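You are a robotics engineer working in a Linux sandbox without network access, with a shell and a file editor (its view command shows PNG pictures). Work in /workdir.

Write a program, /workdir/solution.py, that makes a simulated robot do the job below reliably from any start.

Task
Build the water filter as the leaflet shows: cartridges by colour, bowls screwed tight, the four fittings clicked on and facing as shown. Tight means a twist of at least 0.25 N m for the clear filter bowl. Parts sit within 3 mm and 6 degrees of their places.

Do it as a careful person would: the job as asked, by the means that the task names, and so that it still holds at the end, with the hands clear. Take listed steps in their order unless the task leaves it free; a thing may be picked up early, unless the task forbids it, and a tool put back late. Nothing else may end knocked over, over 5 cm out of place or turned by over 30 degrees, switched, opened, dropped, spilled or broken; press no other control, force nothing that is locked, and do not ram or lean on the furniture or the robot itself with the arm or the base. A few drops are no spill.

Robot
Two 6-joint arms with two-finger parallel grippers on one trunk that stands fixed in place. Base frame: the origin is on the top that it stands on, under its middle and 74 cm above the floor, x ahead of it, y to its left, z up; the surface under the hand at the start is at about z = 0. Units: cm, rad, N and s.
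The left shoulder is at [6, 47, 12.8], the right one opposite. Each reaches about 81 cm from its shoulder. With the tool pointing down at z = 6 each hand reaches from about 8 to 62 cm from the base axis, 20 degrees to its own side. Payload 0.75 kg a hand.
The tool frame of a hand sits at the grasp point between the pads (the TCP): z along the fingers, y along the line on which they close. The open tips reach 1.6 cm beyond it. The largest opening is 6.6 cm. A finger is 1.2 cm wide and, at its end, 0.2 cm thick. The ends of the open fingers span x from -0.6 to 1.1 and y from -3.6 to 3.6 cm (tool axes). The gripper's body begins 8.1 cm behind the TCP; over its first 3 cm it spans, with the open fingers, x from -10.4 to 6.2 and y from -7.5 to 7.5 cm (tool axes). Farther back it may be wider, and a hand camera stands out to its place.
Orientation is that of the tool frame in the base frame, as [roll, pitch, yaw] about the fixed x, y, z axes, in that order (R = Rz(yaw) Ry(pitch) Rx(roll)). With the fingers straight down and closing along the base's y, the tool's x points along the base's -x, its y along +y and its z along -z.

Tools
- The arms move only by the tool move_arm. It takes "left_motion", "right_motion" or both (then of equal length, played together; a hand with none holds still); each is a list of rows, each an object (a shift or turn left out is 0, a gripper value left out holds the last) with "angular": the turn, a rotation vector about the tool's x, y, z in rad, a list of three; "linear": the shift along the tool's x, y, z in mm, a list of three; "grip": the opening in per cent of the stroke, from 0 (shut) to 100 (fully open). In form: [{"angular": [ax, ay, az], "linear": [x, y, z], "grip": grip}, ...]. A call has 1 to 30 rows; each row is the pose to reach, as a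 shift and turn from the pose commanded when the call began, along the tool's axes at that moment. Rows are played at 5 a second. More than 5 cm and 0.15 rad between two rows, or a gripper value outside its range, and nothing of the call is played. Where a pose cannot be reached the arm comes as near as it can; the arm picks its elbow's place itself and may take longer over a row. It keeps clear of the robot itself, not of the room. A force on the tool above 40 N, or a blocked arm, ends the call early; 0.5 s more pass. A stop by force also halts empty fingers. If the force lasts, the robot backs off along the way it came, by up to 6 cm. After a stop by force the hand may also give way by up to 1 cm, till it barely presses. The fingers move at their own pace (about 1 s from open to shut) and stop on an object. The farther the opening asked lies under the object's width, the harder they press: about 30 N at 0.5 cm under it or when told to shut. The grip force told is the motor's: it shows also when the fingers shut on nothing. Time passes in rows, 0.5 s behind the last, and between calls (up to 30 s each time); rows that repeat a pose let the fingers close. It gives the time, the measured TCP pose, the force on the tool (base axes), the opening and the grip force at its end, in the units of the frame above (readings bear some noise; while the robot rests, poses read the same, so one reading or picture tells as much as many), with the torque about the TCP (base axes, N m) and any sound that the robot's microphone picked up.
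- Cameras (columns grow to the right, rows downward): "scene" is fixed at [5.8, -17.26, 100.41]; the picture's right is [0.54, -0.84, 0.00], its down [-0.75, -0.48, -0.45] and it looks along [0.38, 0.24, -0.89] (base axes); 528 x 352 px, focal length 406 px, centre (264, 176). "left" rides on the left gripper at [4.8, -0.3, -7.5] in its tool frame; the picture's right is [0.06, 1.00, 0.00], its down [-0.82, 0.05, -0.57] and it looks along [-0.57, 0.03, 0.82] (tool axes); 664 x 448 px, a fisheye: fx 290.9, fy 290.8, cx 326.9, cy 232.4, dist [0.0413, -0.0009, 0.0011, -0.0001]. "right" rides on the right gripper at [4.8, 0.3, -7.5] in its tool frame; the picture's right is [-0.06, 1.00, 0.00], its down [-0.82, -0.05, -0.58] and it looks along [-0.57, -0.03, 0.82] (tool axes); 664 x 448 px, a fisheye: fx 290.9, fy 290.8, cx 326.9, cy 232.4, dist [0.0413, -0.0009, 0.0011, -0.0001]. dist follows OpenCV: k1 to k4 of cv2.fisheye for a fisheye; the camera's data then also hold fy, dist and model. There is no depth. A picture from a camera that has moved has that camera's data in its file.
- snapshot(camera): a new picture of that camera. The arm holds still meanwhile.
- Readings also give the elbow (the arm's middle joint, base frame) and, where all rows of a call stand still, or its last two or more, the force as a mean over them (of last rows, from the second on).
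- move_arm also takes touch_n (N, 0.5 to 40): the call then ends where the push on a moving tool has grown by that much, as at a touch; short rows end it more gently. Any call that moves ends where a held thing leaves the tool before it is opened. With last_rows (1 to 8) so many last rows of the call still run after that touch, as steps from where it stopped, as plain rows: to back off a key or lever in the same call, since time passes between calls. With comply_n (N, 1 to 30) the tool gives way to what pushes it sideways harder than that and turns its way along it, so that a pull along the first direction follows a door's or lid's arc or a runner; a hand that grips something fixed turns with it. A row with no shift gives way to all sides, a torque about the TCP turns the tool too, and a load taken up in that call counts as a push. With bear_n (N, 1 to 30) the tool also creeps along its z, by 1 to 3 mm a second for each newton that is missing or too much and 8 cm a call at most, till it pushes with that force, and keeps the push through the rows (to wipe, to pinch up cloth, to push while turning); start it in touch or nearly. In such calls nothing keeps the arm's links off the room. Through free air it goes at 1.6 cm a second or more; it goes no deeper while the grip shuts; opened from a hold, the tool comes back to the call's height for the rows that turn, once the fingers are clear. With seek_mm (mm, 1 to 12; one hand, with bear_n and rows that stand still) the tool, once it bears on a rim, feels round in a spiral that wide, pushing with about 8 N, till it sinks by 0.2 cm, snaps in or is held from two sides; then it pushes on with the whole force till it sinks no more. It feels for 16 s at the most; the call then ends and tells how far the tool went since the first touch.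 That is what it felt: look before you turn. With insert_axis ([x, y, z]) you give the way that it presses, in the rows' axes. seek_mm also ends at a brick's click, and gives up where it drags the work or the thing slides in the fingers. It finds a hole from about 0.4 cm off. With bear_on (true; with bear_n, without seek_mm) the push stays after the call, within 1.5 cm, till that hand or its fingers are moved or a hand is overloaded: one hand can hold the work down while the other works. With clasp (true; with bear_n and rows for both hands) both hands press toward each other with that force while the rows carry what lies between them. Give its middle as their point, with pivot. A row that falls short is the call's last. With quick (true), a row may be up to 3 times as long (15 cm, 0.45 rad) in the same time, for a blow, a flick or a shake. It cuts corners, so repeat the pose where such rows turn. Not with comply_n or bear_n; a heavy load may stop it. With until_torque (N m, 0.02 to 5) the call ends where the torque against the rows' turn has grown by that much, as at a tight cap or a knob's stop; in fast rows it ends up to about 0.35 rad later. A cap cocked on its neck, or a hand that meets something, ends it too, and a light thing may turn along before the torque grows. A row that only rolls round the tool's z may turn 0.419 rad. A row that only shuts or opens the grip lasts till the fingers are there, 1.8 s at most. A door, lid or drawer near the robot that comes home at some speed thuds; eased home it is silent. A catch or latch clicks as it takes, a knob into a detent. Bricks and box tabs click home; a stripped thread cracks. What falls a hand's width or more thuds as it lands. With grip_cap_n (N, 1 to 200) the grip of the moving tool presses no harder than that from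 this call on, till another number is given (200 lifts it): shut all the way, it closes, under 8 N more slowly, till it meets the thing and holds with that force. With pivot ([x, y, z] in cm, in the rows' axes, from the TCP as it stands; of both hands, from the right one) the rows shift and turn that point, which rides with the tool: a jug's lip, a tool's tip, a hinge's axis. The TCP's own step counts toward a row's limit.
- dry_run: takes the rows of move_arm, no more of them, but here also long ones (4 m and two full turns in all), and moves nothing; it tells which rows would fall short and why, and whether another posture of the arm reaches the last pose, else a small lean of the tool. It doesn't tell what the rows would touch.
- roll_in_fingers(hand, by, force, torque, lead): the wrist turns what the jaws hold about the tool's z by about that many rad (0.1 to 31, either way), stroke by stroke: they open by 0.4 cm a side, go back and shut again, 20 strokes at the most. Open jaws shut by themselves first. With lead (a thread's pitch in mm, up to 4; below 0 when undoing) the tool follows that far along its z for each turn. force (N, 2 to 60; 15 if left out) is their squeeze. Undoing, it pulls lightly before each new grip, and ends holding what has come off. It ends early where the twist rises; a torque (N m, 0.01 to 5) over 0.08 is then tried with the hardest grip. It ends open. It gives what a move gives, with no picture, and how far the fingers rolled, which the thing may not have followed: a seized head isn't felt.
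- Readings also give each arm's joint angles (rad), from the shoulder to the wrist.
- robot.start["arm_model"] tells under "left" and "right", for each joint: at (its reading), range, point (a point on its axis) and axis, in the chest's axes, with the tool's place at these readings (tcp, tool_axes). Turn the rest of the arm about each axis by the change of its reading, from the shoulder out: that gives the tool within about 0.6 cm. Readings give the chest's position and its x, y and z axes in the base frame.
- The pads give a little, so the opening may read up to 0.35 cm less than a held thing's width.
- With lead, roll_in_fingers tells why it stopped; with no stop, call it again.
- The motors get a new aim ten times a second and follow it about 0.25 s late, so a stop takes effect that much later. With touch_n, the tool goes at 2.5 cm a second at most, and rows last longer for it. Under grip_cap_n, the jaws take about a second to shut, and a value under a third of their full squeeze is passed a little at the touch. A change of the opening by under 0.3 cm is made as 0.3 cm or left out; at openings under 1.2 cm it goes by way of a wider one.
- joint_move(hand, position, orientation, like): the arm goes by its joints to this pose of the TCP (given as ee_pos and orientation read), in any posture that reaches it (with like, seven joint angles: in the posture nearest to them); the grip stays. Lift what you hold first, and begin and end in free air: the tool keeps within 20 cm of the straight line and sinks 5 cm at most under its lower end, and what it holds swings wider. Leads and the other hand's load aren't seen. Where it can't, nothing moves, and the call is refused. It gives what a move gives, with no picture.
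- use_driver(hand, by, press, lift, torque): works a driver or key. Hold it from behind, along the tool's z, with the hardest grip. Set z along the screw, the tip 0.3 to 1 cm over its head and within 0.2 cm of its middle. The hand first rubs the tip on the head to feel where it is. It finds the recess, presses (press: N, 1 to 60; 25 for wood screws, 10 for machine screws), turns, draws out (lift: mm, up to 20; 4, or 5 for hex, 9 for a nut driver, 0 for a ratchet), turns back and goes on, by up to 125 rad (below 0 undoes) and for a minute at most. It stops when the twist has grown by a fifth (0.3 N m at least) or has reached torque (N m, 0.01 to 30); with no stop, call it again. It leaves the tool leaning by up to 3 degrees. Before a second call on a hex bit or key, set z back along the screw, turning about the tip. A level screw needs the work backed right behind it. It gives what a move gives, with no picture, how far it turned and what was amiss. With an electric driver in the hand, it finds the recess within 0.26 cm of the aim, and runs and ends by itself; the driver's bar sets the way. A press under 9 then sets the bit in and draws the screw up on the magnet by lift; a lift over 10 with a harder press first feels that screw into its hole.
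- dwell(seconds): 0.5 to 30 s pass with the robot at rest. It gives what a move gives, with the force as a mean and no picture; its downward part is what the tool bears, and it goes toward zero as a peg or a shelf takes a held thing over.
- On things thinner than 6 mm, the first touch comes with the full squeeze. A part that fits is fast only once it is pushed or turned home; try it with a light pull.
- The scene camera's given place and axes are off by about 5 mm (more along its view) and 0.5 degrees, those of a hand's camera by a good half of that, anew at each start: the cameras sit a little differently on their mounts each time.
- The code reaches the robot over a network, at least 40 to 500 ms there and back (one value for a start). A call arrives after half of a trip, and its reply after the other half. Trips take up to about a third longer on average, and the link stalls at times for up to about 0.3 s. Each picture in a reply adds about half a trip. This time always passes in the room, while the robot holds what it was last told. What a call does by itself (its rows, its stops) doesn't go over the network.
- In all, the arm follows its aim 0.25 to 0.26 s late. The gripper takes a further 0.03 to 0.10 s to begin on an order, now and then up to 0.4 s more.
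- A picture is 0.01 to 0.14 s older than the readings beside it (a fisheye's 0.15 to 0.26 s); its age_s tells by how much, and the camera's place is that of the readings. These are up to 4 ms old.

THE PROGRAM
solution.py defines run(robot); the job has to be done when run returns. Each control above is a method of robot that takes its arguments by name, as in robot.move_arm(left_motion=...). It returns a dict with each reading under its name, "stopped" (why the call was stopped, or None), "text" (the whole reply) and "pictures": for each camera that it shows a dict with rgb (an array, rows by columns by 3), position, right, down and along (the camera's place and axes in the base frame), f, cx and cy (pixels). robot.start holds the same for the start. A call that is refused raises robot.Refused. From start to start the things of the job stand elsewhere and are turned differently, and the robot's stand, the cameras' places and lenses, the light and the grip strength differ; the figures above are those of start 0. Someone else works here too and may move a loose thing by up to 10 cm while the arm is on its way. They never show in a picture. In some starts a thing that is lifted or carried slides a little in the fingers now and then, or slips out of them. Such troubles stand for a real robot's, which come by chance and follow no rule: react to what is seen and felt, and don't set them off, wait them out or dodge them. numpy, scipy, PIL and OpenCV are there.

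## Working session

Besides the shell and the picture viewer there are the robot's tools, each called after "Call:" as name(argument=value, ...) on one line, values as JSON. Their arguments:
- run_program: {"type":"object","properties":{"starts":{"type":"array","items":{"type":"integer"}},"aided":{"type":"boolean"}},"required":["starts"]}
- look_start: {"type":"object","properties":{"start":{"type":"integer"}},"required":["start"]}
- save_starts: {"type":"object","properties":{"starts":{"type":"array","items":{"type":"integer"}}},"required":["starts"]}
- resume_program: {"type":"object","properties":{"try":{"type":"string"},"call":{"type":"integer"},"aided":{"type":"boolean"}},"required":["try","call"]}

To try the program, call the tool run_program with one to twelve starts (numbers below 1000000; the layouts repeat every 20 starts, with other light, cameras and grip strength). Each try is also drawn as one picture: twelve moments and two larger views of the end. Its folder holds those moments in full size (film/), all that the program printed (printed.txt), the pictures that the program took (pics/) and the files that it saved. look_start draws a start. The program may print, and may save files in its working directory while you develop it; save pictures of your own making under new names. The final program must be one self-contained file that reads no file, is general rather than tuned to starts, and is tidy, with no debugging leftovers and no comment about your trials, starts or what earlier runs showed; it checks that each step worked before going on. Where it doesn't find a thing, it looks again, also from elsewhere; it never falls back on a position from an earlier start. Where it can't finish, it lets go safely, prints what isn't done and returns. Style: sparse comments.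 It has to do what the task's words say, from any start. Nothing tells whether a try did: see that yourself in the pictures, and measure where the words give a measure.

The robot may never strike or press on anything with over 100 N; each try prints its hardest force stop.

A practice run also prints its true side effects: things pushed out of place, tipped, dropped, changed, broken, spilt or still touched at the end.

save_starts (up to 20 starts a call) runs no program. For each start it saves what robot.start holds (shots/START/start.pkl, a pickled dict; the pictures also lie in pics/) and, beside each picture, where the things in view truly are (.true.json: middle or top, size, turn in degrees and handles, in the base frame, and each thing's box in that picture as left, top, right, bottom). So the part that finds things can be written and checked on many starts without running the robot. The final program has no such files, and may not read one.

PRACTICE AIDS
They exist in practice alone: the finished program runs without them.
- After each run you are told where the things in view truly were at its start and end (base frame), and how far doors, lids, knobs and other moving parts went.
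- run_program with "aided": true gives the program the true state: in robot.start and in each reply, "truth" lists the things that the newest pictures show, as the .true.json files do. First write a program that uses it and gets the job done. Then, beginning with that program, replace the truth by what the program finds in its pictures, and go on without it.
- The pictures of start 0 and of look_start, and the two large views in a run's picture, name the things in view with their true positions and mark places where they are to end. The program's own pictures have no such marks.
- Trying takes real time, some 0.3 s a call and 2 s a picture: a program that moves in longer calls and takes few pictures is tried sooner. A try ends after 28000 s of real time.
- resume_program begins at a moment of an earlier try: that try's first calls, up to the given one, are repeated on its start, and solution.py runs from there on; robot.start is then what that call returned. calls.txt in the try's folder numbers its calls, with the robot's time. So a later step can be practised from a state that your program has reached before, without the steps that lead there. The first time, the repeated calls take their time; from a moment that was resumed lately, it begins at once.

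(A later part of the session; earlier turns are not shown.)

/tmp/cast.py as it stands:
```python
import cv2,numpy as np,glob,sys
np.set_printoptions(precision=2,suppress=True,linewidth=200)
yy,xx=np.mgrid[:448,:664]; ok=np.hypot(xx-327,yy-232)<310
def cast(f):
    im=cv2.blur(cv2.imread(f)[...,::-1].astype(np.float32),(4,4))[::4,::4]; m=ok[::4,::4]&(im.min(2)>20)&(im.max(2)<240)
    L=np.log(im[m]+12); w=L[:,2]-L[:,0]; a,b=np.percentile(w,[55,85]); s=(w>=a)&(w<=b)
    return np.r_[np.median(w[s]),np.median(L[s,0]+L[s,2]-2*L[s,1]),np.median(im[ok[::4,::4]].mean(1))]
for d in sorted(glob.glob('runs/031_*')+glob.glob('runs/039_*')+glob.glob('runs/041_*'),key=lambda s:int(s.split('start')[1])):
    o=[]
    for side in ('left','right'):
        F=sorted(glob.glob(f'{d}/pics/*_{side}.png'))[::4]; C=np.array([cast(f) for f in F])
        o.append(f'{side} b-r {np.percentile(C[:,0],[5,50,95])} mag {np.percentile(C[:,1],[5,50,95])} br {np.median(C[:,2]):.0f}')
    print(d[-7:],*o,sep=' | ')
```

```bash
cd /workdir; cat src/h_hands.py src/i_job.py
```

```text
SPINS = [upright((0, 0, 0), np.radians(a)) for a in range(-180, 180, 15)]
Take = namedtuple('Take', 'cost arm grip on lift goal')


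def easiest(takes, *ends):
    """Of some takes, the one that leads most easily to one of the ends; it gets that end's goal."""
    options = [(take.cost + end[way].cost, take, end[way]) for end in ends for way, take in takes.items() if way in end]
    if options:
        cost, take, end = min(options, key=SCORE)
        return take._replace(cost=cost, goal=end.goal @ end.on @ inv(take.on))


class Hands(Scout):
    """Takes parts up and carries them. A take has the hand `on` its part, and the part's `goal` in the base's frame."""

    def takes(self, thing, goal, seated=False):
        """The best take of a part at a pose for each arm, grip and lean, and for each side where its sides differ."""
        kind, posts, best = thing.kind, self.posts(thing), {}
        under, low = np.vstack([posts, self.stands]), 1.9 * (seated and kind is RING)
        under = under[aside(carry(self.base() @ goal, kind.middle), under) < 10]
        ground = np.clip(kind.heights(self.base() @ goal)[0], 0, MAT)
        for rank, grip in enumerate(kind.grips):
            hands = raised(self.base(), low) @ goal @ grip.poses
            allowed = kind.clear[grip] & (grip.seating | (not seated))
            steep = np.nonzero(allowed & (hands[:, 2, 2] < -0.47) & (np.abs(hands[:, 2, 1]) < 0.45))[0]
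            hands = hands[steep]
            tips = carry_each(hands, np.vstack([both(TIP, grip.opening), both(TIP, grip.width)]))
            lifts = np.max(self.floor(tips, under, ground) + 0.02 - tips[..., 2], axis=-1, initial=0) * (not seated)
            hands = raised(hands, lifts)
            costs = 6 * rank + 6 * lifts + np.abs(175 - tilt_of(hands)) / 20 + np.abs(heading_of(hands)) / (60 if seated else 30)
            costs += sum(7 * np.exp(-np.sum(((hands - tried) * [1.6, 1.6, 1.6, 0.4]) ** 2, axis=(1, 2))) for tried in thing.tries)
            for arm in self.arms:
                strains = self.strain(arm, hands, grip.opening, kind.mouth + 0.8 - low if seated else 4, posts)
                for k, cost, lift in zip(steep, costs + strains, lifts):
                    way = arm, grip, grip.ways[k, 1], grip.ways[k, 0] * kind.faces
                    if lift < grip.dip - 0.12 and cost < (best[way].cost if way in best else np.inf):
                        best[way] = Take(cost, arm, grip, grip.poses[k], lift, goal)
        return best

    def rests(self, thing, seat):
        """Where a part can be put down on its way, and what that costs. The spout stands only on its pin."""
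        kind, base, posts = thing.kind, self.base(), np.vstack([self.posts(thing), self.stands])
        for strip in range(-28, 29, 8):
            spots = np.array([[x, y + strip, 0] for x in np.arange(-14, 5, 0.5) for y in np.arange(-4, 4, 0.5)])
            spot = spots[np.argmax(np.minimum(self.room(carry(base, spots), posts), 4.6) - 0.01 * np.abs(spots[:, 0] + 10))]
            for rest in (kind.laid(R, spot) for R in kind.falls()):
                room = self.room(carry(base @ rest, kind.points[::3]) * [1, 1, 0] + MAT * Z, posts).min()
                if room > 0.3:
                    yield rest, 4 + 2 * max(0, 1.2 - room) + tilt_of(rest) / 30
        yield from ((seat @ spin, 6) for spin in SPINS if kind is SPOUT and abs(heading_of(spin)) < 125)

    def plan(self, thing, seat):
        """The first take on the easiest way to a seat. That way may lead over rests; its last carry counts threefold."""
        takes, seatings = self.takes(thing, inv(self.base()) @ thing.pose), self.takes(thing, seat, seated=True)

        def onward(takes, stops):
            direct = easiest(takes, seatings)
            options = direct and direct._replace(cost=3 * direct.cost), easiest(takes, stops)
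            return min(filter(None, options), key=lambda take: take.cost, default=None)

        stops, best = {}, onward(takes, {})
        if best and best.cost < (21 if thing.kind is BOWL or tilt_of(thing.pose) > 30 else 42):
            return best
        rests = [(self.takes(thing, rest), cost) for rest, cost in self.rests(thing, seat)]
        for there, cost in 3 * rests:
            then = onward(there, stops)
            for way, take in there.items() if then else ():
                if way not in stops or take.cost + cost + then.cost < stops[way].cost:
                    stops[way] = take._replace(cost=take.cost + cost + then.cost)
        return onward(takes, stops)

    def pick(self, thing, take):
        arm, grip, kind = take.arm, take.grip, thing.kind

        def goal(height):
            return raised(thing.pose @ take.on, take.lift + height)

        over = kind.heights(thing.pose)[1] + 2.6 - goal(0)[2, 3]
        thing.tries.append(goal(0))
        self.make_way(arm)
        arm.width = grip.opening
        self.travel(arm, goal(over))
        for height, slack in ((over, 0.8), (0.45, 0.25)):
            if height < over:
                arm.move(goal(height), step=0.8)
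            if not self.see(self.look(arm), thing, slack) and kind.looks(thing.pose) is kind.pieces:
                raise Trouble(f'the {kind.name} is not where it was')
            arm.settle(goal(height), 0.2, tries=2)
        arm.settle(goal(0), 0.08, 1.0 * Z)
        arm.grip(0, kind.squeeze)
        if abs(arm.opening - grip.width + 0.1) > min(0.45, 0.5 * grip.width):
            raise Trouble(f'the fingers missed the {kind.name}')
        hold = inv(arm.hand()) @ thing.pose
        point, axis = carry(hold, grip.point), hold[:3, 2]
        centring = twist(np.r_[0, -grip.wall - point[1], 0, axis[1] * np.cross(Y, axis)], point)
        arm.held, arm.grasp, arm.hold, thing.home = thing, grip, centring @ hold, thing.pose
        arm.move(raised(arm.hand(), 2.5), step=0.8)
        beyond = carry(inv(self.base()) @ thing.pose, kind.points)[:, 0].max() - COUNTER_FRONT + 1
        if beyond > 0:
            arm.move(frame(-beyond * X) @ arm.hand(), step=0.8)
        self.watch(arm, needed=True)
        thing.tries.pop()

    def watch(self, arm, needed=False):
        """Looks at the base and at the part in the hand. Held from the side, the chrome spout shows too little."""
        view, faint = self.look(arm), arm.held.kind is SPOUT and not arm.grasp.pieces
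        if not (faint or self.see_held(view)) and needed and not self.see_held(self.look(arm)):
            raise Trouble(f'the {arm.held.kind.name} is not seen in the hand')

    def offset(self, arm, goal):
        """How far the held part is from a goal."""
        return (inv(self.base()) @ arm.hand() @ arm.hold - goal)[:3, 3]

    def centred(self, arm, goal, height):
        """The hand's pose that holds its part straight over a goal."""
        return raised(self.base() @ goal, height) @ inv(arm.hold)

    def align(self, arm, goal, height, within):
        """Brings the held part over its goal by sight."""
        for patience in (1, 1, 1.5, 2, 2.5, 3):
            self.watch(arm, needed=True)
            if self.strain(arm, self.centred(arm, goal, height), arm.grasp.width, 0, self.posts()) == np.inf:
                raise Trouble(f'the {arm.held.kind.name} has slid too far in the fingers')
            off = self.offset(arm, goal) - height * Z
            close = norm(off[:2]) < 0.25 and abs(off[2]) < 0.5
            if arm.settle(self.centred(arm, goal, height), patience * within, arm.hold[:3, 3]) and close:
                return
        raise Trouble(f'the {arm.held.kind.name} would not line up')

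    def sound(self, arm, goal):
        """Lowers the spout toward a pin. No picture tells how far it has slid down in the fingers, but an early touch does."""
        def touches(height):
            arm.move(self.centred(arm, goal, height), step=0.5, free=False)
            return self.offset(arm, goal)[2] > height + 0.25

        for _ in range(3):
            arm.move(raised(arm.hand(), 4.2 - self.offset(arm, goal)[2]), step=0.8)
            self.watch(arm)
            arm.settle(self.centred(arm, goal, 4.2), 0.1, arm.hold[:3, 3])
            if not any(map(touches, (3.5, 2.85, 2.2, 1.55))):
                break
            slid, sight = self.offset(arm, goal)[2] - 1.35, carry(arm.hold, 2.2 * Z) - arm.mount[:3, 3]
            arm.hold = frame(-slid * sight / (sight @ arm.hold[:3, 2])) @ arm.hold
        arm.move(raised(arm.hand(), 2.1 - self.offset(arm, goal)[2]), step=0.8)

    def set_down(self, arm, goal):
        """Stands the held part on the mat or on its holder."""
        for height, move in ((5.5, self.travel), (1.6, Arm.move)):
            if arm.held.kind is SPOUT and tilt_of(goal) < 30 and height < 5:
                self.sound(arm, goal)
            move(arm, self.centred(arm, goal, height))
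            self.watch(arm)
            arm.settle(self.centred(arm, goal, height), 0.08, arm.hold[:3, 3])
        arm.move(self.centred(arm, goal, 0.5), step=0.5, free=False)
        arm.press(self.centred(arm, goal, 0), 3)
        self.watch(arm)
        self.leave(arm, self.release(arm))

    def release(self, arm):
        thing = arm.let_go()
        arm.grip(arm.grasp.opening - 0.3)
        return thing

    def leave(self, arm, thing):
        """Lifts the open hand off a part."""
        hand = arm.hand()
        arm.move(raised(hand, max(thing.kind.heights(thing.pose)[1] + 2.6 - hand[2, 3], 1)), step=0.8)

    def free_hands(self):
        """Puts back what is held, opens the fingers and lifts them clear."""
        for arm in self.arms:
            if arm.held:
                with suppress(Trouble):
                    self.set_down(arm, inv(self.base()) @ arm.held.pose)
            if arm.held:
                self.release(arm)
            if self.lowest(arm, arm.hand()) < HIGH - 2.2:
                arm.grip(arm.opening + 1.2)
                self.climb(arm, HIGH - 1.7)
SHIFTS = ((0, 0), (0, 0), (-0.2, 0), (0.2, 0), (0, 0.2), (0, -0.2), (-0.4, 0), (0.4, 0), (0, 0.4), (0, -0.4))
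SEATED = np.array([0.15, 0.15, 0.3, 0.03, 0.03, 0.08])
TIGHT = 0.4


class Job(Hands):
    """Builds the filter."""

    def seatings(self, thing, seat):
        """The ways in which a part may sit on its seat; a ring may hang on the rim of its socket."""
        return perches(self.base() @ seat, 0.68, 0.26) if thing.kind is RING else [self.base() @ seat]

    def review(self, arm, thing, seat):
        """Looks how a part that was let go sits on its seat, and takes the hand off it."""
        def seen():
            view = self.look(arm)
            thing.place(self.base() @ seat, SEATED)
            return self.see(view, thing, 0.05, self.seatings(thing, seat))

        near = thing.kind is not SPOUT and seen()
        self.leave(arm, thing)
        if not (near or seen()):
            raise Trouble(f'the {thing.kind.name} is not seen on its seat')

    def insert(self, arm, goal):
        """Pushes the held part onto its seat. Where it stops on the rim, it is tried again a little to one side."""
        kind = arm.held.kind
        for shift in SHIFTS:
            aim = frame((*shift, 0)) @ goal
            if kind is SPOUT:
                self.sound(arm, aim)
            self.align(arm, aim, kind.mouth + 0.5, 0.05)
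            arm.move(self.centred(arm, aim, kind.mouth - 0.6), step=0.4, free=False)
            if kind is PLUG or self.offset(arm, goal)[2] < kind.mouth - 0.3:
                self.watch(arm)
                for force in kind.pushes:
                    height = self.offset(arm, goal)[2] - (0.9 if force < 10 else 0.4)
                    arm.press(self.centred(arm, aim, max(0, height)), force)
                    self.watch(arm)
                    if self.offset(arm, goal)[2] < 0.05 and force >= 20:
                        break
                if self.offset(arm, goal)[2] < (0.95 if kind is SPOUT else 0.5):
                    return
            arm.move(self.centred(arm, aim, kind.mouth + 0.6), step=0.5, free=False)
        raise Trouble(f'the {kind.name} would not go on')

    def place(self, arm, goal):
        kind = arm.held.kind
        self.travel(arm, self.centred(arm, goal, kind.mouth + (2.7 if kind is SPOUT else 1.3)))
        if kind is RING:
            self.align(arm, goal, kind.mouth + 0.5, 0.05)
        elif kind is BOWL:
            self.align(arm, goal, kind.mouth + 0.3, 0.15)
            arm.move(self.centred(arm, goal, 2.1), step=1.0)
            self.align(arm, goal, 1.6, 0.05)
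            for force in (2, 6):
                arm.press(self.centred(arm, goal, 0.5), force)
                self.watch(arm)
        else:
            self.insert(arm, goal)
        self.review(arm, self.release(arm), goal)

    def touch(self, thing, point, opening, yaw=0.0):
        """Brings fingertips over a point in the base's frame; gives the arm and its pose for a shift and turn at that point."""
        grip, posts, options = thing.kind.grips[0], self.posts(thing), []
        for side, lean in grip.ways[grip.seating]:
            R, edge = pointing(np.radians(side), np.radians(lean)), np.clip(lean / 5 + 1, -1, 1)
            tip = np.array([0.45 + 0.35 * edge, 0, 1.51 + 0.04 * edge])
            on = frame(point - R @ tip, R)
            options += [(self.strain(arm, self.base() @ on, opening, 3, posts) + abs(side) / 60 + abs(lean - grip.leans[0]) / 10
                         + norm(gap(arm.hand(), self.base() @ on)[:3]) / 30, arm, tip, on) for arm in self.arms]
        cost, arm, tip, on = min(options, key=SCORE)
        if cost == np.inf:
            raise Trouble(f'no hand can press on the {thing.kind.name}')

        def touching(shift, yaw=yaw):
            return self.base() @ twist(np.r_[shift, 0, 0, yaw], point) @ on

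        over = thing.kind.heights(thing.pose)[1] - MAT - point[2] + 1.2
        self.make_way(arm)
        arm.width = opening
        self.travel(arm, touching(over * Z))
        if thing.kind is SPOUT:
            self.look(arm)
            arm.settle(touching(over * Z), 0.15, tip, tries=2)
            arm.move(touching(0.9 * Z), step=0.8)
        self.look(arm)
        arm.settle(touching((0.45 if thing.kind is SPOUT else 0.9) * Z), 0.06, tip)
        return arm, touching

    def push_ring(self, thing, seat):
        """Pushes the high side of a ring down and off the rim of its socket."""
        T = inv(self.base()) @ thing.pose
        out = -unit(T[:3, 2] * [1, 1, 0] + 0.1 * (T - seat)[:3, 3] * [1, 1, 0])
        high = carry(T, 2.62 * unit(out @ T[:3, :3] * [1, 1, 0]) + 0.48 * Z)
        arm, touching = self.touch(thing, high - 0.08 * out, 0)
        arm.press(touching(0.25 * out - 0.7 * Z), 4)
        arm.move(touching(0.25 * out + 1.0 * Z), step=0.5, free=False)
        arm.grip(3)
        self.review(arm, thing, seat)

    def push_home(self, thing, seat):
        """Pushes on a part with the fingertips. The spout is held lightly meanwhile, turned to face as it should."""
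        kind, off = thing.kind, inv(self.base() @ seat) @ thing.pose
        height, opening = kind.pushed_at
        above = np.clip(off[2, 3], 0, 0.2) if kind is SPOUT else off[2, 3]
        arm, touching = self.touch(thing, carry(seat, (height + above) * Z), opening, np.radians(heading_of(off)) * (kind is SPOUT))
        if kind is SPOUT:
            arm.pinch()
            arm.move(touching(0.4 * Z, 0), free=False)
        for force in (14, 22, 30):
            arm.press(touching(min(0.1 - above, 0) * Z, 0), force)
            if arm.snapped:
                break
        if kind is not SPOUT:
            arm.move(touching(0.9 * Z), step=0.5, free=False)
        arm.grip(kind.grips[0].opening)
        self.review(arm, thing, seat)

    def sweep(self, thing, seat):
        """The arm and lean that can turn a bowl on its socket farthest, and the headings between which they can."""
        posts, options = self.posts(thing), []
        for arm, lean in product(self.arms, TWIST.leans):
            run = []
            for heading in range(-140, 141, 5):
                easy = self.strain(arm, self.base() @ seat @ TWIST.hand(heading, lean), STROKE, 1.0, posts) < 4.5
                run = run + [heading] if easy else []
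                if len(run) > 6:
                    first, last = run[-1], run[-27:][0]
                    options.append((first - last - 1.5 * lean - abs(first + last) / 20, arm, lean, first, last))
        if not options:
            raise Trouble('no hand can turn the bowl')
        return max(options, key=SCORE)[1:]

    def stroke(self, arm, seat, degrees, step):
        """Turns the gripped bowl clockwise about its axis; tells whether its twist stopped the hand."""
        start, axis = arm.hand(), carry(self.base() @ seat, (0, 0, 0))
        angles = np.linspace(0, -np.radians(degrees), int(degrees / step) + 2)[1:]
        aims, _, _ = arm.course([twist(np.r_[0, 0, 0, 0, 0, a], axis) @ start for a in angles])
        arm.send([aim + arm.give(aim, 5) for aim in aims + aims[-1:]], until_torque=TIGHT)
        return 'torque' in arm.stopped

    def screw(self, thing, seat):
        """Turns a bowl till it resists, and then once more, slowly and with a new grip."""
        arm, lean, first, last = self.sweep(thing, seat)

        def around(heading, height=0.3):
            return raised(self.base() @ seat, height) @ TWIST.hand(heading, lean)

        self.make_way(arm)
        arm.width = STROKE
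        self.travel(arm, self.within_reach(arm, around(first, 4.7)))
        self.look(arm)
        arm.settle(self.within_reach(arm, around(first, 4.7)), 0.15, tries=2)
        arm.move(around(first), step=0.8)
        idle, resists = 0.27, False
        for _ in range(int(1500 / (first - last)) + 3):
            arm.grip(0)
            if abs(arm.opening - 5.3) > 0.45:
                raise Trouble('the fingers missed the bowl')
            slowly = resists
            resists = self.stroke(arm, seat, 10, 0.5 if slowly else 5) or arm.torque[2] > idle + 0.3
            tight = slowly and resists
            if not resists:
                idle = min(idle, arm.torque[2])
                resists = self.stroke(arm, seat, first - last - 10, 5)
            arm.relax()
            arm.grip(STROKE)
            if tight:
                break
            self.look(arm)
            arm.regain()
            now = heading_of(inv(self.base()) @ arm.hand())
            arm.follow([around(h) for h in np.linspace(now, first, int(abs(first - now) / 7) + 2)])
        self.review(arm, thing, seat)
        thing.fast = tight and (inv(self.base() @ seat) @ thing.pose)[2, 3] < 0.25

    def advance(self, thing, seat):
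        """Does what a part needs next, going by how it lies; tells when it needs nothing more."""
        kind, off = thing.kind, inv(self.base() @ seat) @ thing.pose
        beside, height, tilt, turned = norm(off[:2, 3]), off[2, 3], tilt_of(off), abs(heading_of(off)) * kind.faces
        if kind.faces and beside < 0.8:
            thing.fast = self.left.snapped or self.right.snapped
        if thing.fast or kind is not BOWL and not kind.faces and beside < 0.3 and abs(height) < 0.2 and tilt < 5:
            return True
        if kind is RING and beside < 0.9 and abs(height) < 1.8:
            self.push_ring(thing, seat)
        elif beside < 0.8 and abs(height) < (1.0 if kind is BOWL else kind.mouth - 0.4) and tilt < 10 and turned < (15 if kind is SPOUT else 2.7):
            (self.screw if kind is BOWL else self.push_home)(thing, seat)
        else:
            take = self.plan(thing, seat)
            if not take:
                raise Trouble(f'no hand can take the {kind.name} to its place')
            self.pick(thing, take)
            (self.place if norm(gap(take.goal, seat)[:3]) < 0.1 else self.set_down)(take.arm, take.goal)
        return False

    def fit(self, kind, seat):
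        parts = [t for t in self.things if t.kind is kind and t.seat is None]
        if not parts:
            raise Trouble(f'no {kind.name} was found')
        thing = min(parts, key=lambda t: norm(t.pose[:2, 3] - self.base()[:2, 3]))
        self.left.snapped = self.right.snapped = False
        troubles = []
        for _ in range(40):
            try:
                if thing.lost:
                    self.free_hands()
                    if not self.refind(thing, self.seatings(thing, seat)):
                        break
                if self.advance(thing, seat):
                    return self.fix(thing, seat)
            except Trouble as trouble:
                thing.lost = True
                troubles.append(str(trouble))
                if len(troubles) > 14 or troubles.count(str(trouble)) > 4:
                    raise
                print(f'Trying again: {trouble}.')
        raise Trouble(f'the {kind.name} could not be fitted')

    def to_do(self):
        return [step for step in STEPS if not any(thing.seat is step[1] for thing in self.things)]

    def finish(self):
        with suppress(Trouble):
            self.free_hands()
        for arm in self.arms:
            with suppress(Trouble):
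                self.park(arm)
        for kind, _, place in self.to_do():
            print(f'Not done: the {kind.name} on {place}.')


def run(robot):
    job = Job(robot)
    try:
        job.prepare()
        for kind, seat, _ in job.to_do():
            job.fit(kind, seat)
    except Trouble as trouble:
        print(f'Stopped: {trouble}.')
    job.finish()
```

```bash
cd /workdir; cat dev/harness.py dev/xl.py dev/full.py dev/x_some.py dev/x_drop.py dev/which.py dev/pic.py dev/build.py; nproc; ls dev
```

```text
import pickle, time, base64, zlib, traceback
np.set_printoptions(precision=2, suppress=True, linewidth=200)
class Spy:
    def __init__(s, robot, n=0):
        s.r, s.start, s.Refused, s.n, s.truth, s.out = robot, robot.start, robot.Refused, n, None, open('log.txt', 'w')
        s.clock = 0; s.snaps = 0
    def __getattr__(s, name):
        def f(**kw):
            t0 = time.time(); r = getattr(s.r, name)(**kw); s.n += 1; dt = f'[{time.time()-t0:.1f}s {r.get("clock", s.clock):.0f}]'
            s.clock = r.get('clock', s.clock)
            if r.get('truth'): s.truth = r['truth']
            opts = {k: v for k, v in kw.items() if 'motion' not in k and k not in ('like', 'position', 'orientation')}
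            side = kw.get('hand') or ('left' if 'left_motion' in kw else 'right')
            if name == 'snapshot': s.snaps += 1; log('  #', s.n, dt, 'snapshot', kw['camera'], s.snaps)
            else:
                extra = [l for l in r['text'].split('\n') if not l.startswith(('left_', 'right_', 'clock', 'chest', 'left joints', 'right joints'))]
                log('  #', s.n, dt, name, len(kw.get(side + '_motion', [])), opts or '', r.get(side + '_ee_pos'), 'F', r.get(side + '_wrist_force'), 'T', r.get(side + '_torque'), 'o', r.get(side + '_opening'), r.get(side + '_gripper_force'), r['stopped'] or '', ' | '.join(extra))
            return r
        return f
SPY = None
def log(*a):
    print(*a, file=SPY.out, flush=True)
def say(*a):
    log(*a); print(*a)
ALL = {k.name: k for k in KIT}
ARMF = ['q', 'aim', 'aim_known', 'bias', 'told_mount', 'mount', 'mount_share', 'width', 'hold', 'opening', 'looked_from', 'snapped', 'stopped', 'torque']
GRIPS = [g for k in KIT for g in k.grips]
def state(job):
    return dict(n=SPY.n, model={k: SPY.start[k] for k in ('arm_model', 'chest position', 'chest axes')}, x=job.x, doubt=job.doubt, stands=job.stands,
        things=[(t.kind.name, {k: v for k, v in vars(t).items() if k != 'kind'}) for t in job.things],
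        arms=[({k: getattr(a, k) for k in ARMF}, job.things.index(a.held) if a.held else None, GRIPS.index(a.grasp) if a.grasp else None) for a in job.arms])
def mark(job, tag):
    pickle.dump(state(job), open(f'ck_{tag}.pkl', 'wb')); log('CHECKPOINT', tag, SPY.n, 'clock', SPY.clock)
def restore(robot, s):
    job = Job.__new__(Job); job.robot = robot; job.things = []
    job.x, job.doubt, job.stands, job.landmarks = s['x'].copy(), s['doubt'].copy(), s['stands'], list(BASE.pieces)
    for name, d in s['things']:
        t = Thing(ALL[name], frame(), STANDING); vars(t).update(d); job.things.append(t)
        if t.seat is not None: job.fix(t, next(st[1] for st in STEPS if st[0] is t.kind and norm((st[1] - t.seat)[:3, 3]) < 1))
    job.arms = []
    for side, (d, h, g) in zip(('left', 'right'), s['arms']):
        a = Arm.__new__(Arm); vars(a).update(d); a.robot, a.side, a.sign = robot, side, 1 if side == 'left' else -1
        a.chain = Chain(s['model'], side); a.held = None if h is None else job.things[h]; a.grasp = None if g is None else GRIPS[g]
        a.x = job.x[job.share(side)]; job.arms.append(a)
    job.left, job.right = job.arms
    return job
RESUME = None
JOB = None
def begin(robot):
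    global SPY, JOB
    SPY = Spy(robot)
    if RESUME:
        s = pickle.loads(zlib.decompress(base64.b64decode(RESUME))); SPY.n = s['n']; SPY.start = {**robot.start, **s['model']}
        JOB = restore(SPY, s)
    else: JOB = Job(SPY)
    return JOB
_look = Arm.look
def look(self):
    v = _look(self); v.n = SPY.n; v.fits = []
    pickle.dump(dict(state=state(JOB), side=self.side, truth=SPY.truth, view={k: (x.astype(np.uint8) if k == 'rgb' else x) for k, x in vars(v).items() if k not in ('arm', 'fingers', 'slopes', 'fits', 'busy')}), open(f'view_{v.n:04d}.pkl', 'wb'))
    return v
Arm.look = look
_fit = Fit.__init__
def fit_init(self, view, pieces, *a, **k):
    _fit(self, view, pieces, *a, **k)
    name = next((kind.name for kind in [BASE, *KIT] if kind.pieces[0] is pieces[0]), 'fingers')
    if SPY: log('      fit', getattr(view, 'n', 0), name, f'{self.share:.2f} {self.count:.0f}', f'|x|={norm(self.x):.1f}', self.x if len(self.x) == 6 else '')
    if SPY and hasattr(view, 'fits') and len(self.good):
        view.fits.append((name, self.edges.pixels(self.place(self.x)), self.good)); pickle.dump(view.fits, open(f'fits_{view.n:04d}.pkl', 'wb'))
Fit.__init__ = fit_init
def truths(word=''):
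    T = SPY.truth or []
    T = T['things'] if isinstance(T, dict) else T
    return [(t['name'], t['centre'], t.get('yaw'), t.get('tilt')) for t in T if word in t['name']]
def mine(word,T): return min(truths(word),key=lambda t:norm(np.array(t[1][:2])-T[:2,3]),default=None)
def nearest(job,kind): return min((t for t in job.things if t.kind is kind and t.seat is None),key=lambda t:norm(t.pose[:2,3]-job.base()[:2,3]))
def brief(a):
    if isinstance(a,Arm): return a.side
    if isinstance(a,Thing): return a.kind.name+brief(a.pose)
    if isinstance(a,Kind): return a.name
    if isinstance(a,Take): return f'<{a.cost:.1f} {a.arm.side} g{GRIPS.index(a.grip) if a.grip in GRIPS else ""} lean {180-tilt_of(a.on):.0f} side {heading_of(a.on):.0f} lift {a.lift:.2f} to h{heading_of(a.goal@a.on):.0f} l{180-tilt_of(a.goal@a.on):.0f} goal {brief(a.goal)}>'
    if isinstance(a,np.ndarray): return f'{a[:3,3]}t{tilt_of(a):.0f}h{heading_of(a):.0f}' if a.shape==(4,4) else str(a)
    if isinstance(a,(list,tuple)): return '('+' '.join(brief(x) for x in a[:6])+')'
    if isinstance(a,float): return f'{a:.2f}'
    return 'view' if isinstance(a,View) else 'fn' if callable(a) else str(a)
def traced(cls,name,loud=False):
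    f=getattr(cls,name)
    def g(self,*a,**k):
        try: r=f(self,*a,**k)
        except Exception as e:
            if not getattr(e,'told',0): e.told=1; log(f'!! {SPY.n} {name}: {type(e).__name__} {e}')
            raise
        (say if loud else log)(f'{SPY.n} {name}',brief(a),'->',brief(r)); return r
    setattr(cls,name,g)
for _n in 'sound insert set_down push_home touch screw sweep stroke pick align release plan refind inspect push_ring offset find_base calibrate travel free_hands advance'.split(): traced(Job,_n)
traced(Arm,'press'); traced(Arm,'settle')
_jfit=Job.fit
def jfit(self,kind,seat,*a):
    mark(self,f'{SPY.n:04d}'); log('=====',kind.name,seat[:3,3]); return _jfit(self,kind,seat,*a)
Job.fit=jfit
_watch=Job.watch
def watch(self,arm,*a,**k):
    try: return _watch(self,arm,*a,**k)
    finally:
        if arm.held:
            T=arm.hand()@arm.hold; log('   held',brief(T),'hold',arm.hold[:3,3],'lean',round(180-tilt_of(arm.hold),1),'truth',mine(arm.held.kind.name.split()[-1],T))
Job.watch=watch
_review=Job.review
def review(self,arm,thing,seat):
    _review(self,arm,thing,seat); off=inv(self.base()@seat)@thing.pose
    log(f'{SPY.n} REVIEW',thing.kind.name,off[:3,3],f'tilt {tilt_of(off):.1f} yaw {heading_of(off):.1f}','truth',mine(thing.kind.name.split()[-1],thing.pose),'base',self.x[-3:]*[1,1,57.3],truths('base'))
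Job.review=review
_place=Job.place
def place(self,arm,goal):
    log(f'{SPY.n} PLACE',brief(arm.held),arm.side,brief(goal)); return _place(self,arm,goal)
Job.place=place
_ident=Job.identify
def identify(self,views,thing,S):
    log('   sightings',[(o,round(f.share,2),int(f.count),brief(f.pose)) for f,o in S]); r=_ident(self,views,thing,S); log('   IDENT',r and (round(r.share,2),int(r.count),brief(r.pose))); return r
Job.identify=identify
ONLY=None
def run(robot):
    job=begin(robot); t0=time.time()
    try:
        if not RESUME: job.prepare()
        bad=[]
        for kind,seat,place in job.to_do():
            if ONLY and kind not in ONLY: continue
            if kind is PLUG and any(k in CARTRIDGES.values() and abs(y-seat[1,3])<1 for k,y in bad): continue
            try: job.fit(kind,seat)
            except Trouble as e:
                say('SKIP',SPY.n,kind.name,place,e); bad.append((kind,seat[1,3]))
                job.free_hands()
                for arm in job.arms: job.park(arm)
                job.things=[t for t in job.things if not t.lost]
                SPY.snapshot(camera='scene'); log('TRUTH',truths())
    except Trouble as e: say('Stopped:',e)
    except Exception: say(traceback.format_exc()[-900:])
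    mark(job,'end')
    if ONLY: job.to_do=lambda: []
    job.finish(); SPY.snapshot(camera='scene'); log('TRUTH',truths()); say('calls',SPY.n,'pics',SPY.snaps,'real',round(time.time()-t0))
_run=run
def run(robot):
    n=which(robot); keep=SOME[n]
    STEPS[:]=[STEPS[k] for k in keep]
    global ONLY; ONLY=list(KIT)
    _run(robot)
# PLAN: start -> [(step, what)], what = ('drop', share of the way, height of its lowest point) | ('off', dx, dy) | ('twist',) | None
_run=run; TODO=[None]
_travel=Job.travel
def travel(self,arm,goal):
    w=TODO[0]
    if arm.held and w and w[0]=='drop':
        TODO[0]=None; self.climb(arm,w[2]); s=arm.hand()
        if w[1]: arm.move(self.over(arm,twist(gap(s,goal)*w[1]*[1,1,0,1,1,1],s[:3,3])@s,w[2]))
        t=arm.let_go(); arm.grip(arm.opening+1.0); arm.grip(0); log('DROPPED',t.kind.name,brief(t.pose)); raise Trouble('test drop of '+t.kind.name)
    return _travel(self,arm,goal)
Job.travel=travel
_pick=Job.pick
def pick(self,thing,take):
    w=TODO[0]
    if not (w and w[0]=='slide'): return _pick(self,thing,take)
    TODO[0]=None; _pick(self,thing,take._replace(lift=take.lift+w[1])); arm=take.arm
    arm.hold=inv(arm.hand())@raised(arm.hand()@arm.hold,w[1]); arm.move(raised(arm.hand(),0.1)); log('SLID',w[1],arm.hold[:3,3]); self.watch(arm,needed=True)
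Job.pick=pick
_align=Job.align
def align(self,arm,goal,h,within):
    w=TODO[0]
    if w and w[0]=='off': TODO[0]=None; goal=frame((w[1],w[2],0))@goal
    return _align(self,arm,goal,h,within)
Job.align=align
_rev=Job.review
def rev(self,arm,thing,seat):
    w=TODO[0]
    if w and w[0]=='twist' and self.strokes:
        TODO[0]=None; log('TWIST before',(SPY.snapshot(camera=arm.side) and 0),mine('bowl',arm.hand()))
        arm.grip(0)
        for k in range(12):
            start, axis = arm.hand(), carry(self.base() @ seat, (0, 0, 0))
            if k==0: s0=start; arm.regain()
            aims,_,_=arm.course([twist(np.r_[0,0,0,0,0,np.radians(0.5*(k+1))],axis)@s0])
            arm.send(aims*3); SPY.snapshot(camera=arm.side); log('TWIST',k,round(heading_of(arm.hand())-heading_of(s0),2),arm.torque,mine('bowl',arm.hand()))
        arm.relax(); arm.grip(STROKE)
    return _rev(self,arm,thing,seat)
Job.review=rev; Job.strokes=0
_stroke=Job.stroke
def stroke(self,*a): self.strokes+=1; return _stroke(self,*a)
Job.stroke=stroke
_ref=Job.refind
def refind(self,thing,poses):
    try: return _ref(self,thing,poses)
    finally: log(f'{SPY.n} REFOUND',not thing.lost,brief(thing),thing.middle(),'truth',mine(thing.kind.name.split()[-1],thing.pose))
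Job.refind=refind
_fit2=Job.fit
def run(robot):
    plan=PLAN[which(robot)]; STEPS[:]=[STEPS[k] for k,_ in plan]; whats=[w for _,w in plan]
    global ONLY; ONLY=list(KIT)
    def fit(self,kind,seat):
        TODO[0]=whats[[s[1] is seat for s in STEPS].index(True)]; return _fit2(self,kind,seat)
    Job.fit=fit
    _run(robot)
STARTS={(35.52, 22.18, 23.16): 0, (32.36, 14.5, 25.48): 1, (29.41, 19.79, 31.1): 2, (36.05, 21.3, 23.15): 3, (33.98, 24.48, 23.16): 4, (32.5, 14.27, 28.31): 5, (33.89, 24.56, 23.15): 6, (32.37, 14.53, 23.08): 7, (32.86, 13.22, 23.08): 8, (35.24, 22.58, 23.22): 9, (30.02, 18.86, 27.57): 10, (30.0, 18.88, 27.91): 11, (32.99, 12.94, 23.11): 12, (28.73, 20.8, 30.59): 13, (32.39, 14.45, 23.06): 14, (31.65, 15.86, 23.12): 15, (30.04, 18.71, 26.56): 16, (31.54, 16.17, 23.15): 17, (32.22, 14.79, 23.06): 18, (30.75, 17.66, 26.94): 19}
def which(robot):
    p=np.array(robot.start['left_ee_pos']); return min(STARTS.items(),key=lambda kv:norm(p-kv[0]))[1]
"""views from the pictures of a clean run"""
import sys,json,glob; sys.path.insert(0,'/workdir/dev')
from show import *
def picview(run,n):
    f=glob.glob(f'/workdir/runs/{run}/pics/{n:03d}_*.png')[0]; j=json.load(open(f[:-4]+'.json')); j['rgb']=cv2.imread(f)[...,::-1]; return View(j)
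def basefit(v,guess,others=lambda T:[],spread=(1.5,1.5,1.5,.08,.08,.08),pieces=None):
    best=None
    for seed in range(8):
        r=np.random.default_rng(seed); g=twist(r.normal(size=6)*spread*0.5*(seed>0))@guess
        f=Fit(v,pieces or BASE.pieces,lambda x,g=g:twist(x*spread,g[:3,3])@g,6,others)
        if best is None or f.count>best.count: best=f
    return best
"""build.py [dev scripts] [checkpoint.pkl]: joins src/*.py (and dev scripts) into solution.py"""
import sys, glob, base64, zlib, pickle
parts=[open(f).read().strip('\n') for f in sorted(glob.glob('/workdir/src/*.py'))]
for f in sys.argv[1:]:
    if f.endswith('.pkl'):
        parts.append('RESUME = %r'%base64.b64encode(zlib.compress(open(f,'rb').read())).decode()); print('resume at call',pickle.load(open(f,'rb'))['n'])
    else: parts.append(open(f).read().strip('\n'))
open('/workdir/solution.py','w').write('\n\n\n'.join(parts)+'\n')
compile(open('/workdir/solution.py').read(),'solution.py','exec')
2
build.py
campose.py
ck.py
data.py
fallen.py
final.py
full.py
harness.py
kin.py
kin0.py
lg.sh
lib0.py
mont.py
pic.py
plans.py
plot.py
pm.py
regress.py
shape.py
show.py
vis.py
which.py
x1.py
x2.py
x_drop.py
x_hyst.py
x_prep.py
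x_some.py
xl.py
```

```bash
cd /workdir; python3 /tmp/cast.py; cat runs/041_start34/printed.txt runs/041_start40/printed.txt runs/041_start39/printed.txt
```

```text
_start8 | left b-r [-0.07 -0.02  0.02] mag [-0.02  0.01  0.04] br 106 | right b-r [-0.07 -0.01  0.05] mag [-0.04 -0.02  0.02] br 131
_start9 | left b-r [-0.07 -0.04 -0.02] mag [-0.08 -0.07 -0.03] br 101 | right b-r [-0.12 -0.11 -0.08] mag [-0.07 -0.06 -0.04] br 105
start10 | left b-r [-0.11 -0.07 -0.05] mag [-0.05 -0.04 -0.  ] br 91 | right b-r [0.02 0.04 0.05] mag [-0.11 -0.1  -0.08] br 105
start11 | left b-r [-0.09 -0.05 -0.02] mag [-0.1  -0.08 -0.06] br 96 | right b-r [-0.07 -0.04 -0.04] mag [-0.08 -0.08 -0.06] br 102
start12 | left b-r [-0.11 -0.08 -0.06] mag [-0.07 -0.05 -0.03] br 98 | right b-r [-0.06 -0.04 -0.03] mag [-0.04 -0.03 -0.01] br 96
start13 | left b-r [-0.12 -0.08 -0.05] mag [-0.08 -0.06 -0.04] br 96 | right b-r [-0.09 -0.07 -0.06] mag [-0.05 -0.05 -0.02] br 100
start14 | left b-r [-0.16 -0.13 -0.1 ] mag [-0.07 -0.06 -0.03] br 80 | right b-r [-0.1  -0.05 -0.04] mag [-0.09 -0.08 -0.06] br 130
start15 | left b-r [-0.    0.03  0.05] mag [-0.09 -0.06 -0.04] br 88 | right b-r [-0.02  0.01  0.02] mag [-0.06 -0.06 -0.04] br 111
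start16 | left b-r [-0.2  -0.17 -0.13] mag [-0.04 -0.02  0.  ] br 88 | right b-r [-0.05 -0.01  0.  ] mag [-0.07 -0.05 -0.03] br 106
start17 | left b-r [-0.13 -0.1  -0.08] mag [-0.07 -0.03 -0.02] br 81 | right b-r [-0.09 -0.07 -0.06] mag [-0.06 -0.06 -0.03] br 127
start18 | left b-r [-0.11 -0.09 -0.07] mag [-0.1  -0.05 -0.04] br 102 | right b-r [-0.08 -0.07 -0.05] mag [-0.1  -0.09 -0.06] br 125
start19 | left b-r [-0.16 -0.13 -0.11] mag [-0.1  -0.06 -0.05] br 80 | right b-r [-0.13 -0.09 -0.03] mag [-0.1  -0.08 -0.07] br 92
start20 | left b-r [-0.07 -0.04 -0.02] mag [-0.04 -0.02  0.  ] br 95 | right b-r [0.05 0.07 0.08] mag [-0.08 -0.06 -0.04] br 97
start21 | left b-r [-0.11 -0.08 -0.06] mag [-0.08 -0.05 -0.03] br 84 | right b-r [-0.11 -0.09 -0.05] mag [-0.07 -0.05 -0.03] br 96
start22 | left b-r [-0.09 -0.06 -0.04] mag [-0.12 -0.1  -0.08] br 98 | right b-r [-0.05 -0.03 -0.02] mag [-0.09 -0.08 -0.06] br 105
start23 | left b-r [-0.21 -0.18 -0.15] mag [-0.09 -0.08 -0.07] br 112 | right b-r [-0.11 -0.05 -0.03] mag [-0.11 -0.09 -0.08] br 119
start24 | left b-r [-0.22 -0.19 -0.16] mag [-0.11 -0.08 -0.07] br 110 | right b-r [-0.18 -0.15 -0.14] mag [-0.1  -0.09 -0.07] br 131
start25 | left b-r [-0.14 -0.11 -0.08] mag [-0.11 -0.07 -0.06] br 91 | right b-r [-0.08 -0.06 -0.05] mag [-0.1  -0.09 -0.07] br 114
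start26 | left b-r [-0.1  -0.07 -0.05] mag [-0.08 -0.06 -0.04] br 111 | right b-r [-0.08 -0.07 -0.04] mag [-0.05 -0.05 -0.03] br 145
start27 | left b-r [-0.08 -0.05 -0.04] mag [-0.06 -0.02 -0.02] br 96 | right b-r [-0.02 -0.    0.01] mag [-0.03 -0.02 -0.  ] br 124
start28 | left b-r [-0.07 -0.04 -0.02] mag [-0.06 -0.02 -0.01] br 86 | right b-r [-0.15 -0.11 -0.09] mag [-0.03 -0.02  0.01] br 102
start29 | left b-r [-0.09 -0.07 -0.06] mag [-0.04 -0.02  0.  ] br 103 | right b-r [-0.07 -0.04 -0.04] mag [-0.06 -0.05 -0.01] br 114
start30 | left b-r [-0.14 -0.11 -0.08] mag [-0.07 -0.04 -0.03] br 98 | right b-r [-0.08 -0.07 -0.03] mag [-0.07 -0.06 -0.04] br 109
start31 | left b-r [-0.16 -0.13 -0.11] mag [-0.08 -0.07 -0.04] br 92 | right b-r [-0.15 -0.14 -0.13] mag [-0.07 -0.06 -0.04] br 106
start32 | left b-r [-0.08 -0.06 -0.03] mag [-0.06 -0.04 -0.02] br 103 | right b-r [-0.08 -0.05 -0.05] mag [-0.04 -0.03 -0.01] br 117
start33 | left b-r [-0.04 -0.01  0.01] mag [-0.13 -0.1  -0.08] br 111 | right b-r [-0.08 -0.06 -0.05] mag [-0.08 -0.08 -0.05] br 103
start34 | left b-r [-0.22 -0.2  -0.19] mag [-0.06 -0.05 -0.03] br 95 | right b-r [-0.13 -0.12 -0.1 ] mag [-0.03 -0.03 -0.03] br 111
start35 | left b-r [-0.21 -0.18 -0.16] mag [-0.08 -0.05 -0.04] br 82 | right b-r [-0.16 -0.14 -0.13] mag [-0.06 -0.05 -0.03] br 115
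start36 | left b-r [-0.16 -0.13 -0.1 ] mag [-0.08 -0.05 -0.04] br 93 | right b-r [-0.13 -0.11 -0.1 ] mag [-0.07 -0.07 -0.05] br 127
start37 | left b-r [0.02 0.05 0.07] mag [-0.09 -0.07 -0.05] br 111 | right b-r [-0.05 -0.01  0.02] mag [-0.05 -0.05 -0.03] br 133
start38 | left b-r [-0.13 -0.1  -0.07] mag [-0.07 -0.04 -0.03] br 109 | right b-r [-0.08 -0.05 -0.04] mag [-0.07 -0.06 -0.03] br 104
start39 | left b-r [-0.13 -0.11 -0.08] mag [-0.09 -0.08 -0.05] br 85 | right b-r [-0.19 -0.18 -0.13] mag [-0.08 -0.07 -0.05] br 93
start40 | left b-r [-0.31 -0.28 -0.25] mag [-0.02 -0.01  0.01] br 117 | right b-r [-0.19 -0.16 -0.16] mag [-0.01 -0.01 -0.  ] br 127
start41 | left b-r [-0.1  -0.08 -0.05] mag [-0.05 -0.04 -0.01] br 101 | right b-r [-0.12 -0.1  -0.1 ] mag [-0.05 -0.05 -0.03] br 145
start42 | left b-r [-0.15 -0.11 -0.09] mag [-0.07 -0.04 -0.02] br 88 | right b-r [-0.01  0.02  0.03] mag [-0.07 -0.05 -0.04] br 123
start43 | left b-r [-0.09 -0.07 -0.05] mag [-0.04 -0.01 -0.  ] br 97 | right b-r [-0.    0.03  0.03] mag [-0.07 -0.07 -0.04] br 133
Trying again: the end plug is not where it was.
Trying again: the end plug is not where it was.
Trying again: the fingers missed the end plug.
Trying again: the end plug is not where it was.
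Trying again: the end plug is not where it was.
Stopped: the end plug is not where it was.
Not done: the end plug on cartridge 3.
Not done: the end plug on cartridge 2.
Not done: the end plug on cartridge 1.
Not done: the bowl on socket 1.
Not done: the bowl on socket 2.
Not done: the bowl on socket 3.
Not done: the gauge on its pin.
Not done: the inlet elbow on its pin.
Not done: the lever on its pin.
Not done: the spout on its pin.
Trying again: the end plug is not where it was.
Trying again: the end plug is not where it was.
Trying again: the end plug is not where it was.
Trying again: the end plug is not seen in the hand.
Trying again: the end plug is not seen in the hand.
Trying again: the end plug is not seen in the hand.
Trying again: the end plug is not seen in the hand.
Stopped: the end plug is not seen in the hand.
Not done: the end plug on cartridge 2.
Not done: the end plug on cartridge 1.
Not done: the bowl on socket 1.
Not done: the bowl on socket 2.
Not done: the bowl on socket 3.
Not done: the gauge on its pin.
Not done: the inlet elbow on its pin.
Not done: the lever on its pin.
Not done: the spout on its pin.
Trying again: the fingers missed the end plug.
Trying again: the end plug is not where it was.
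Trying again: the end plug is not where it was.
```

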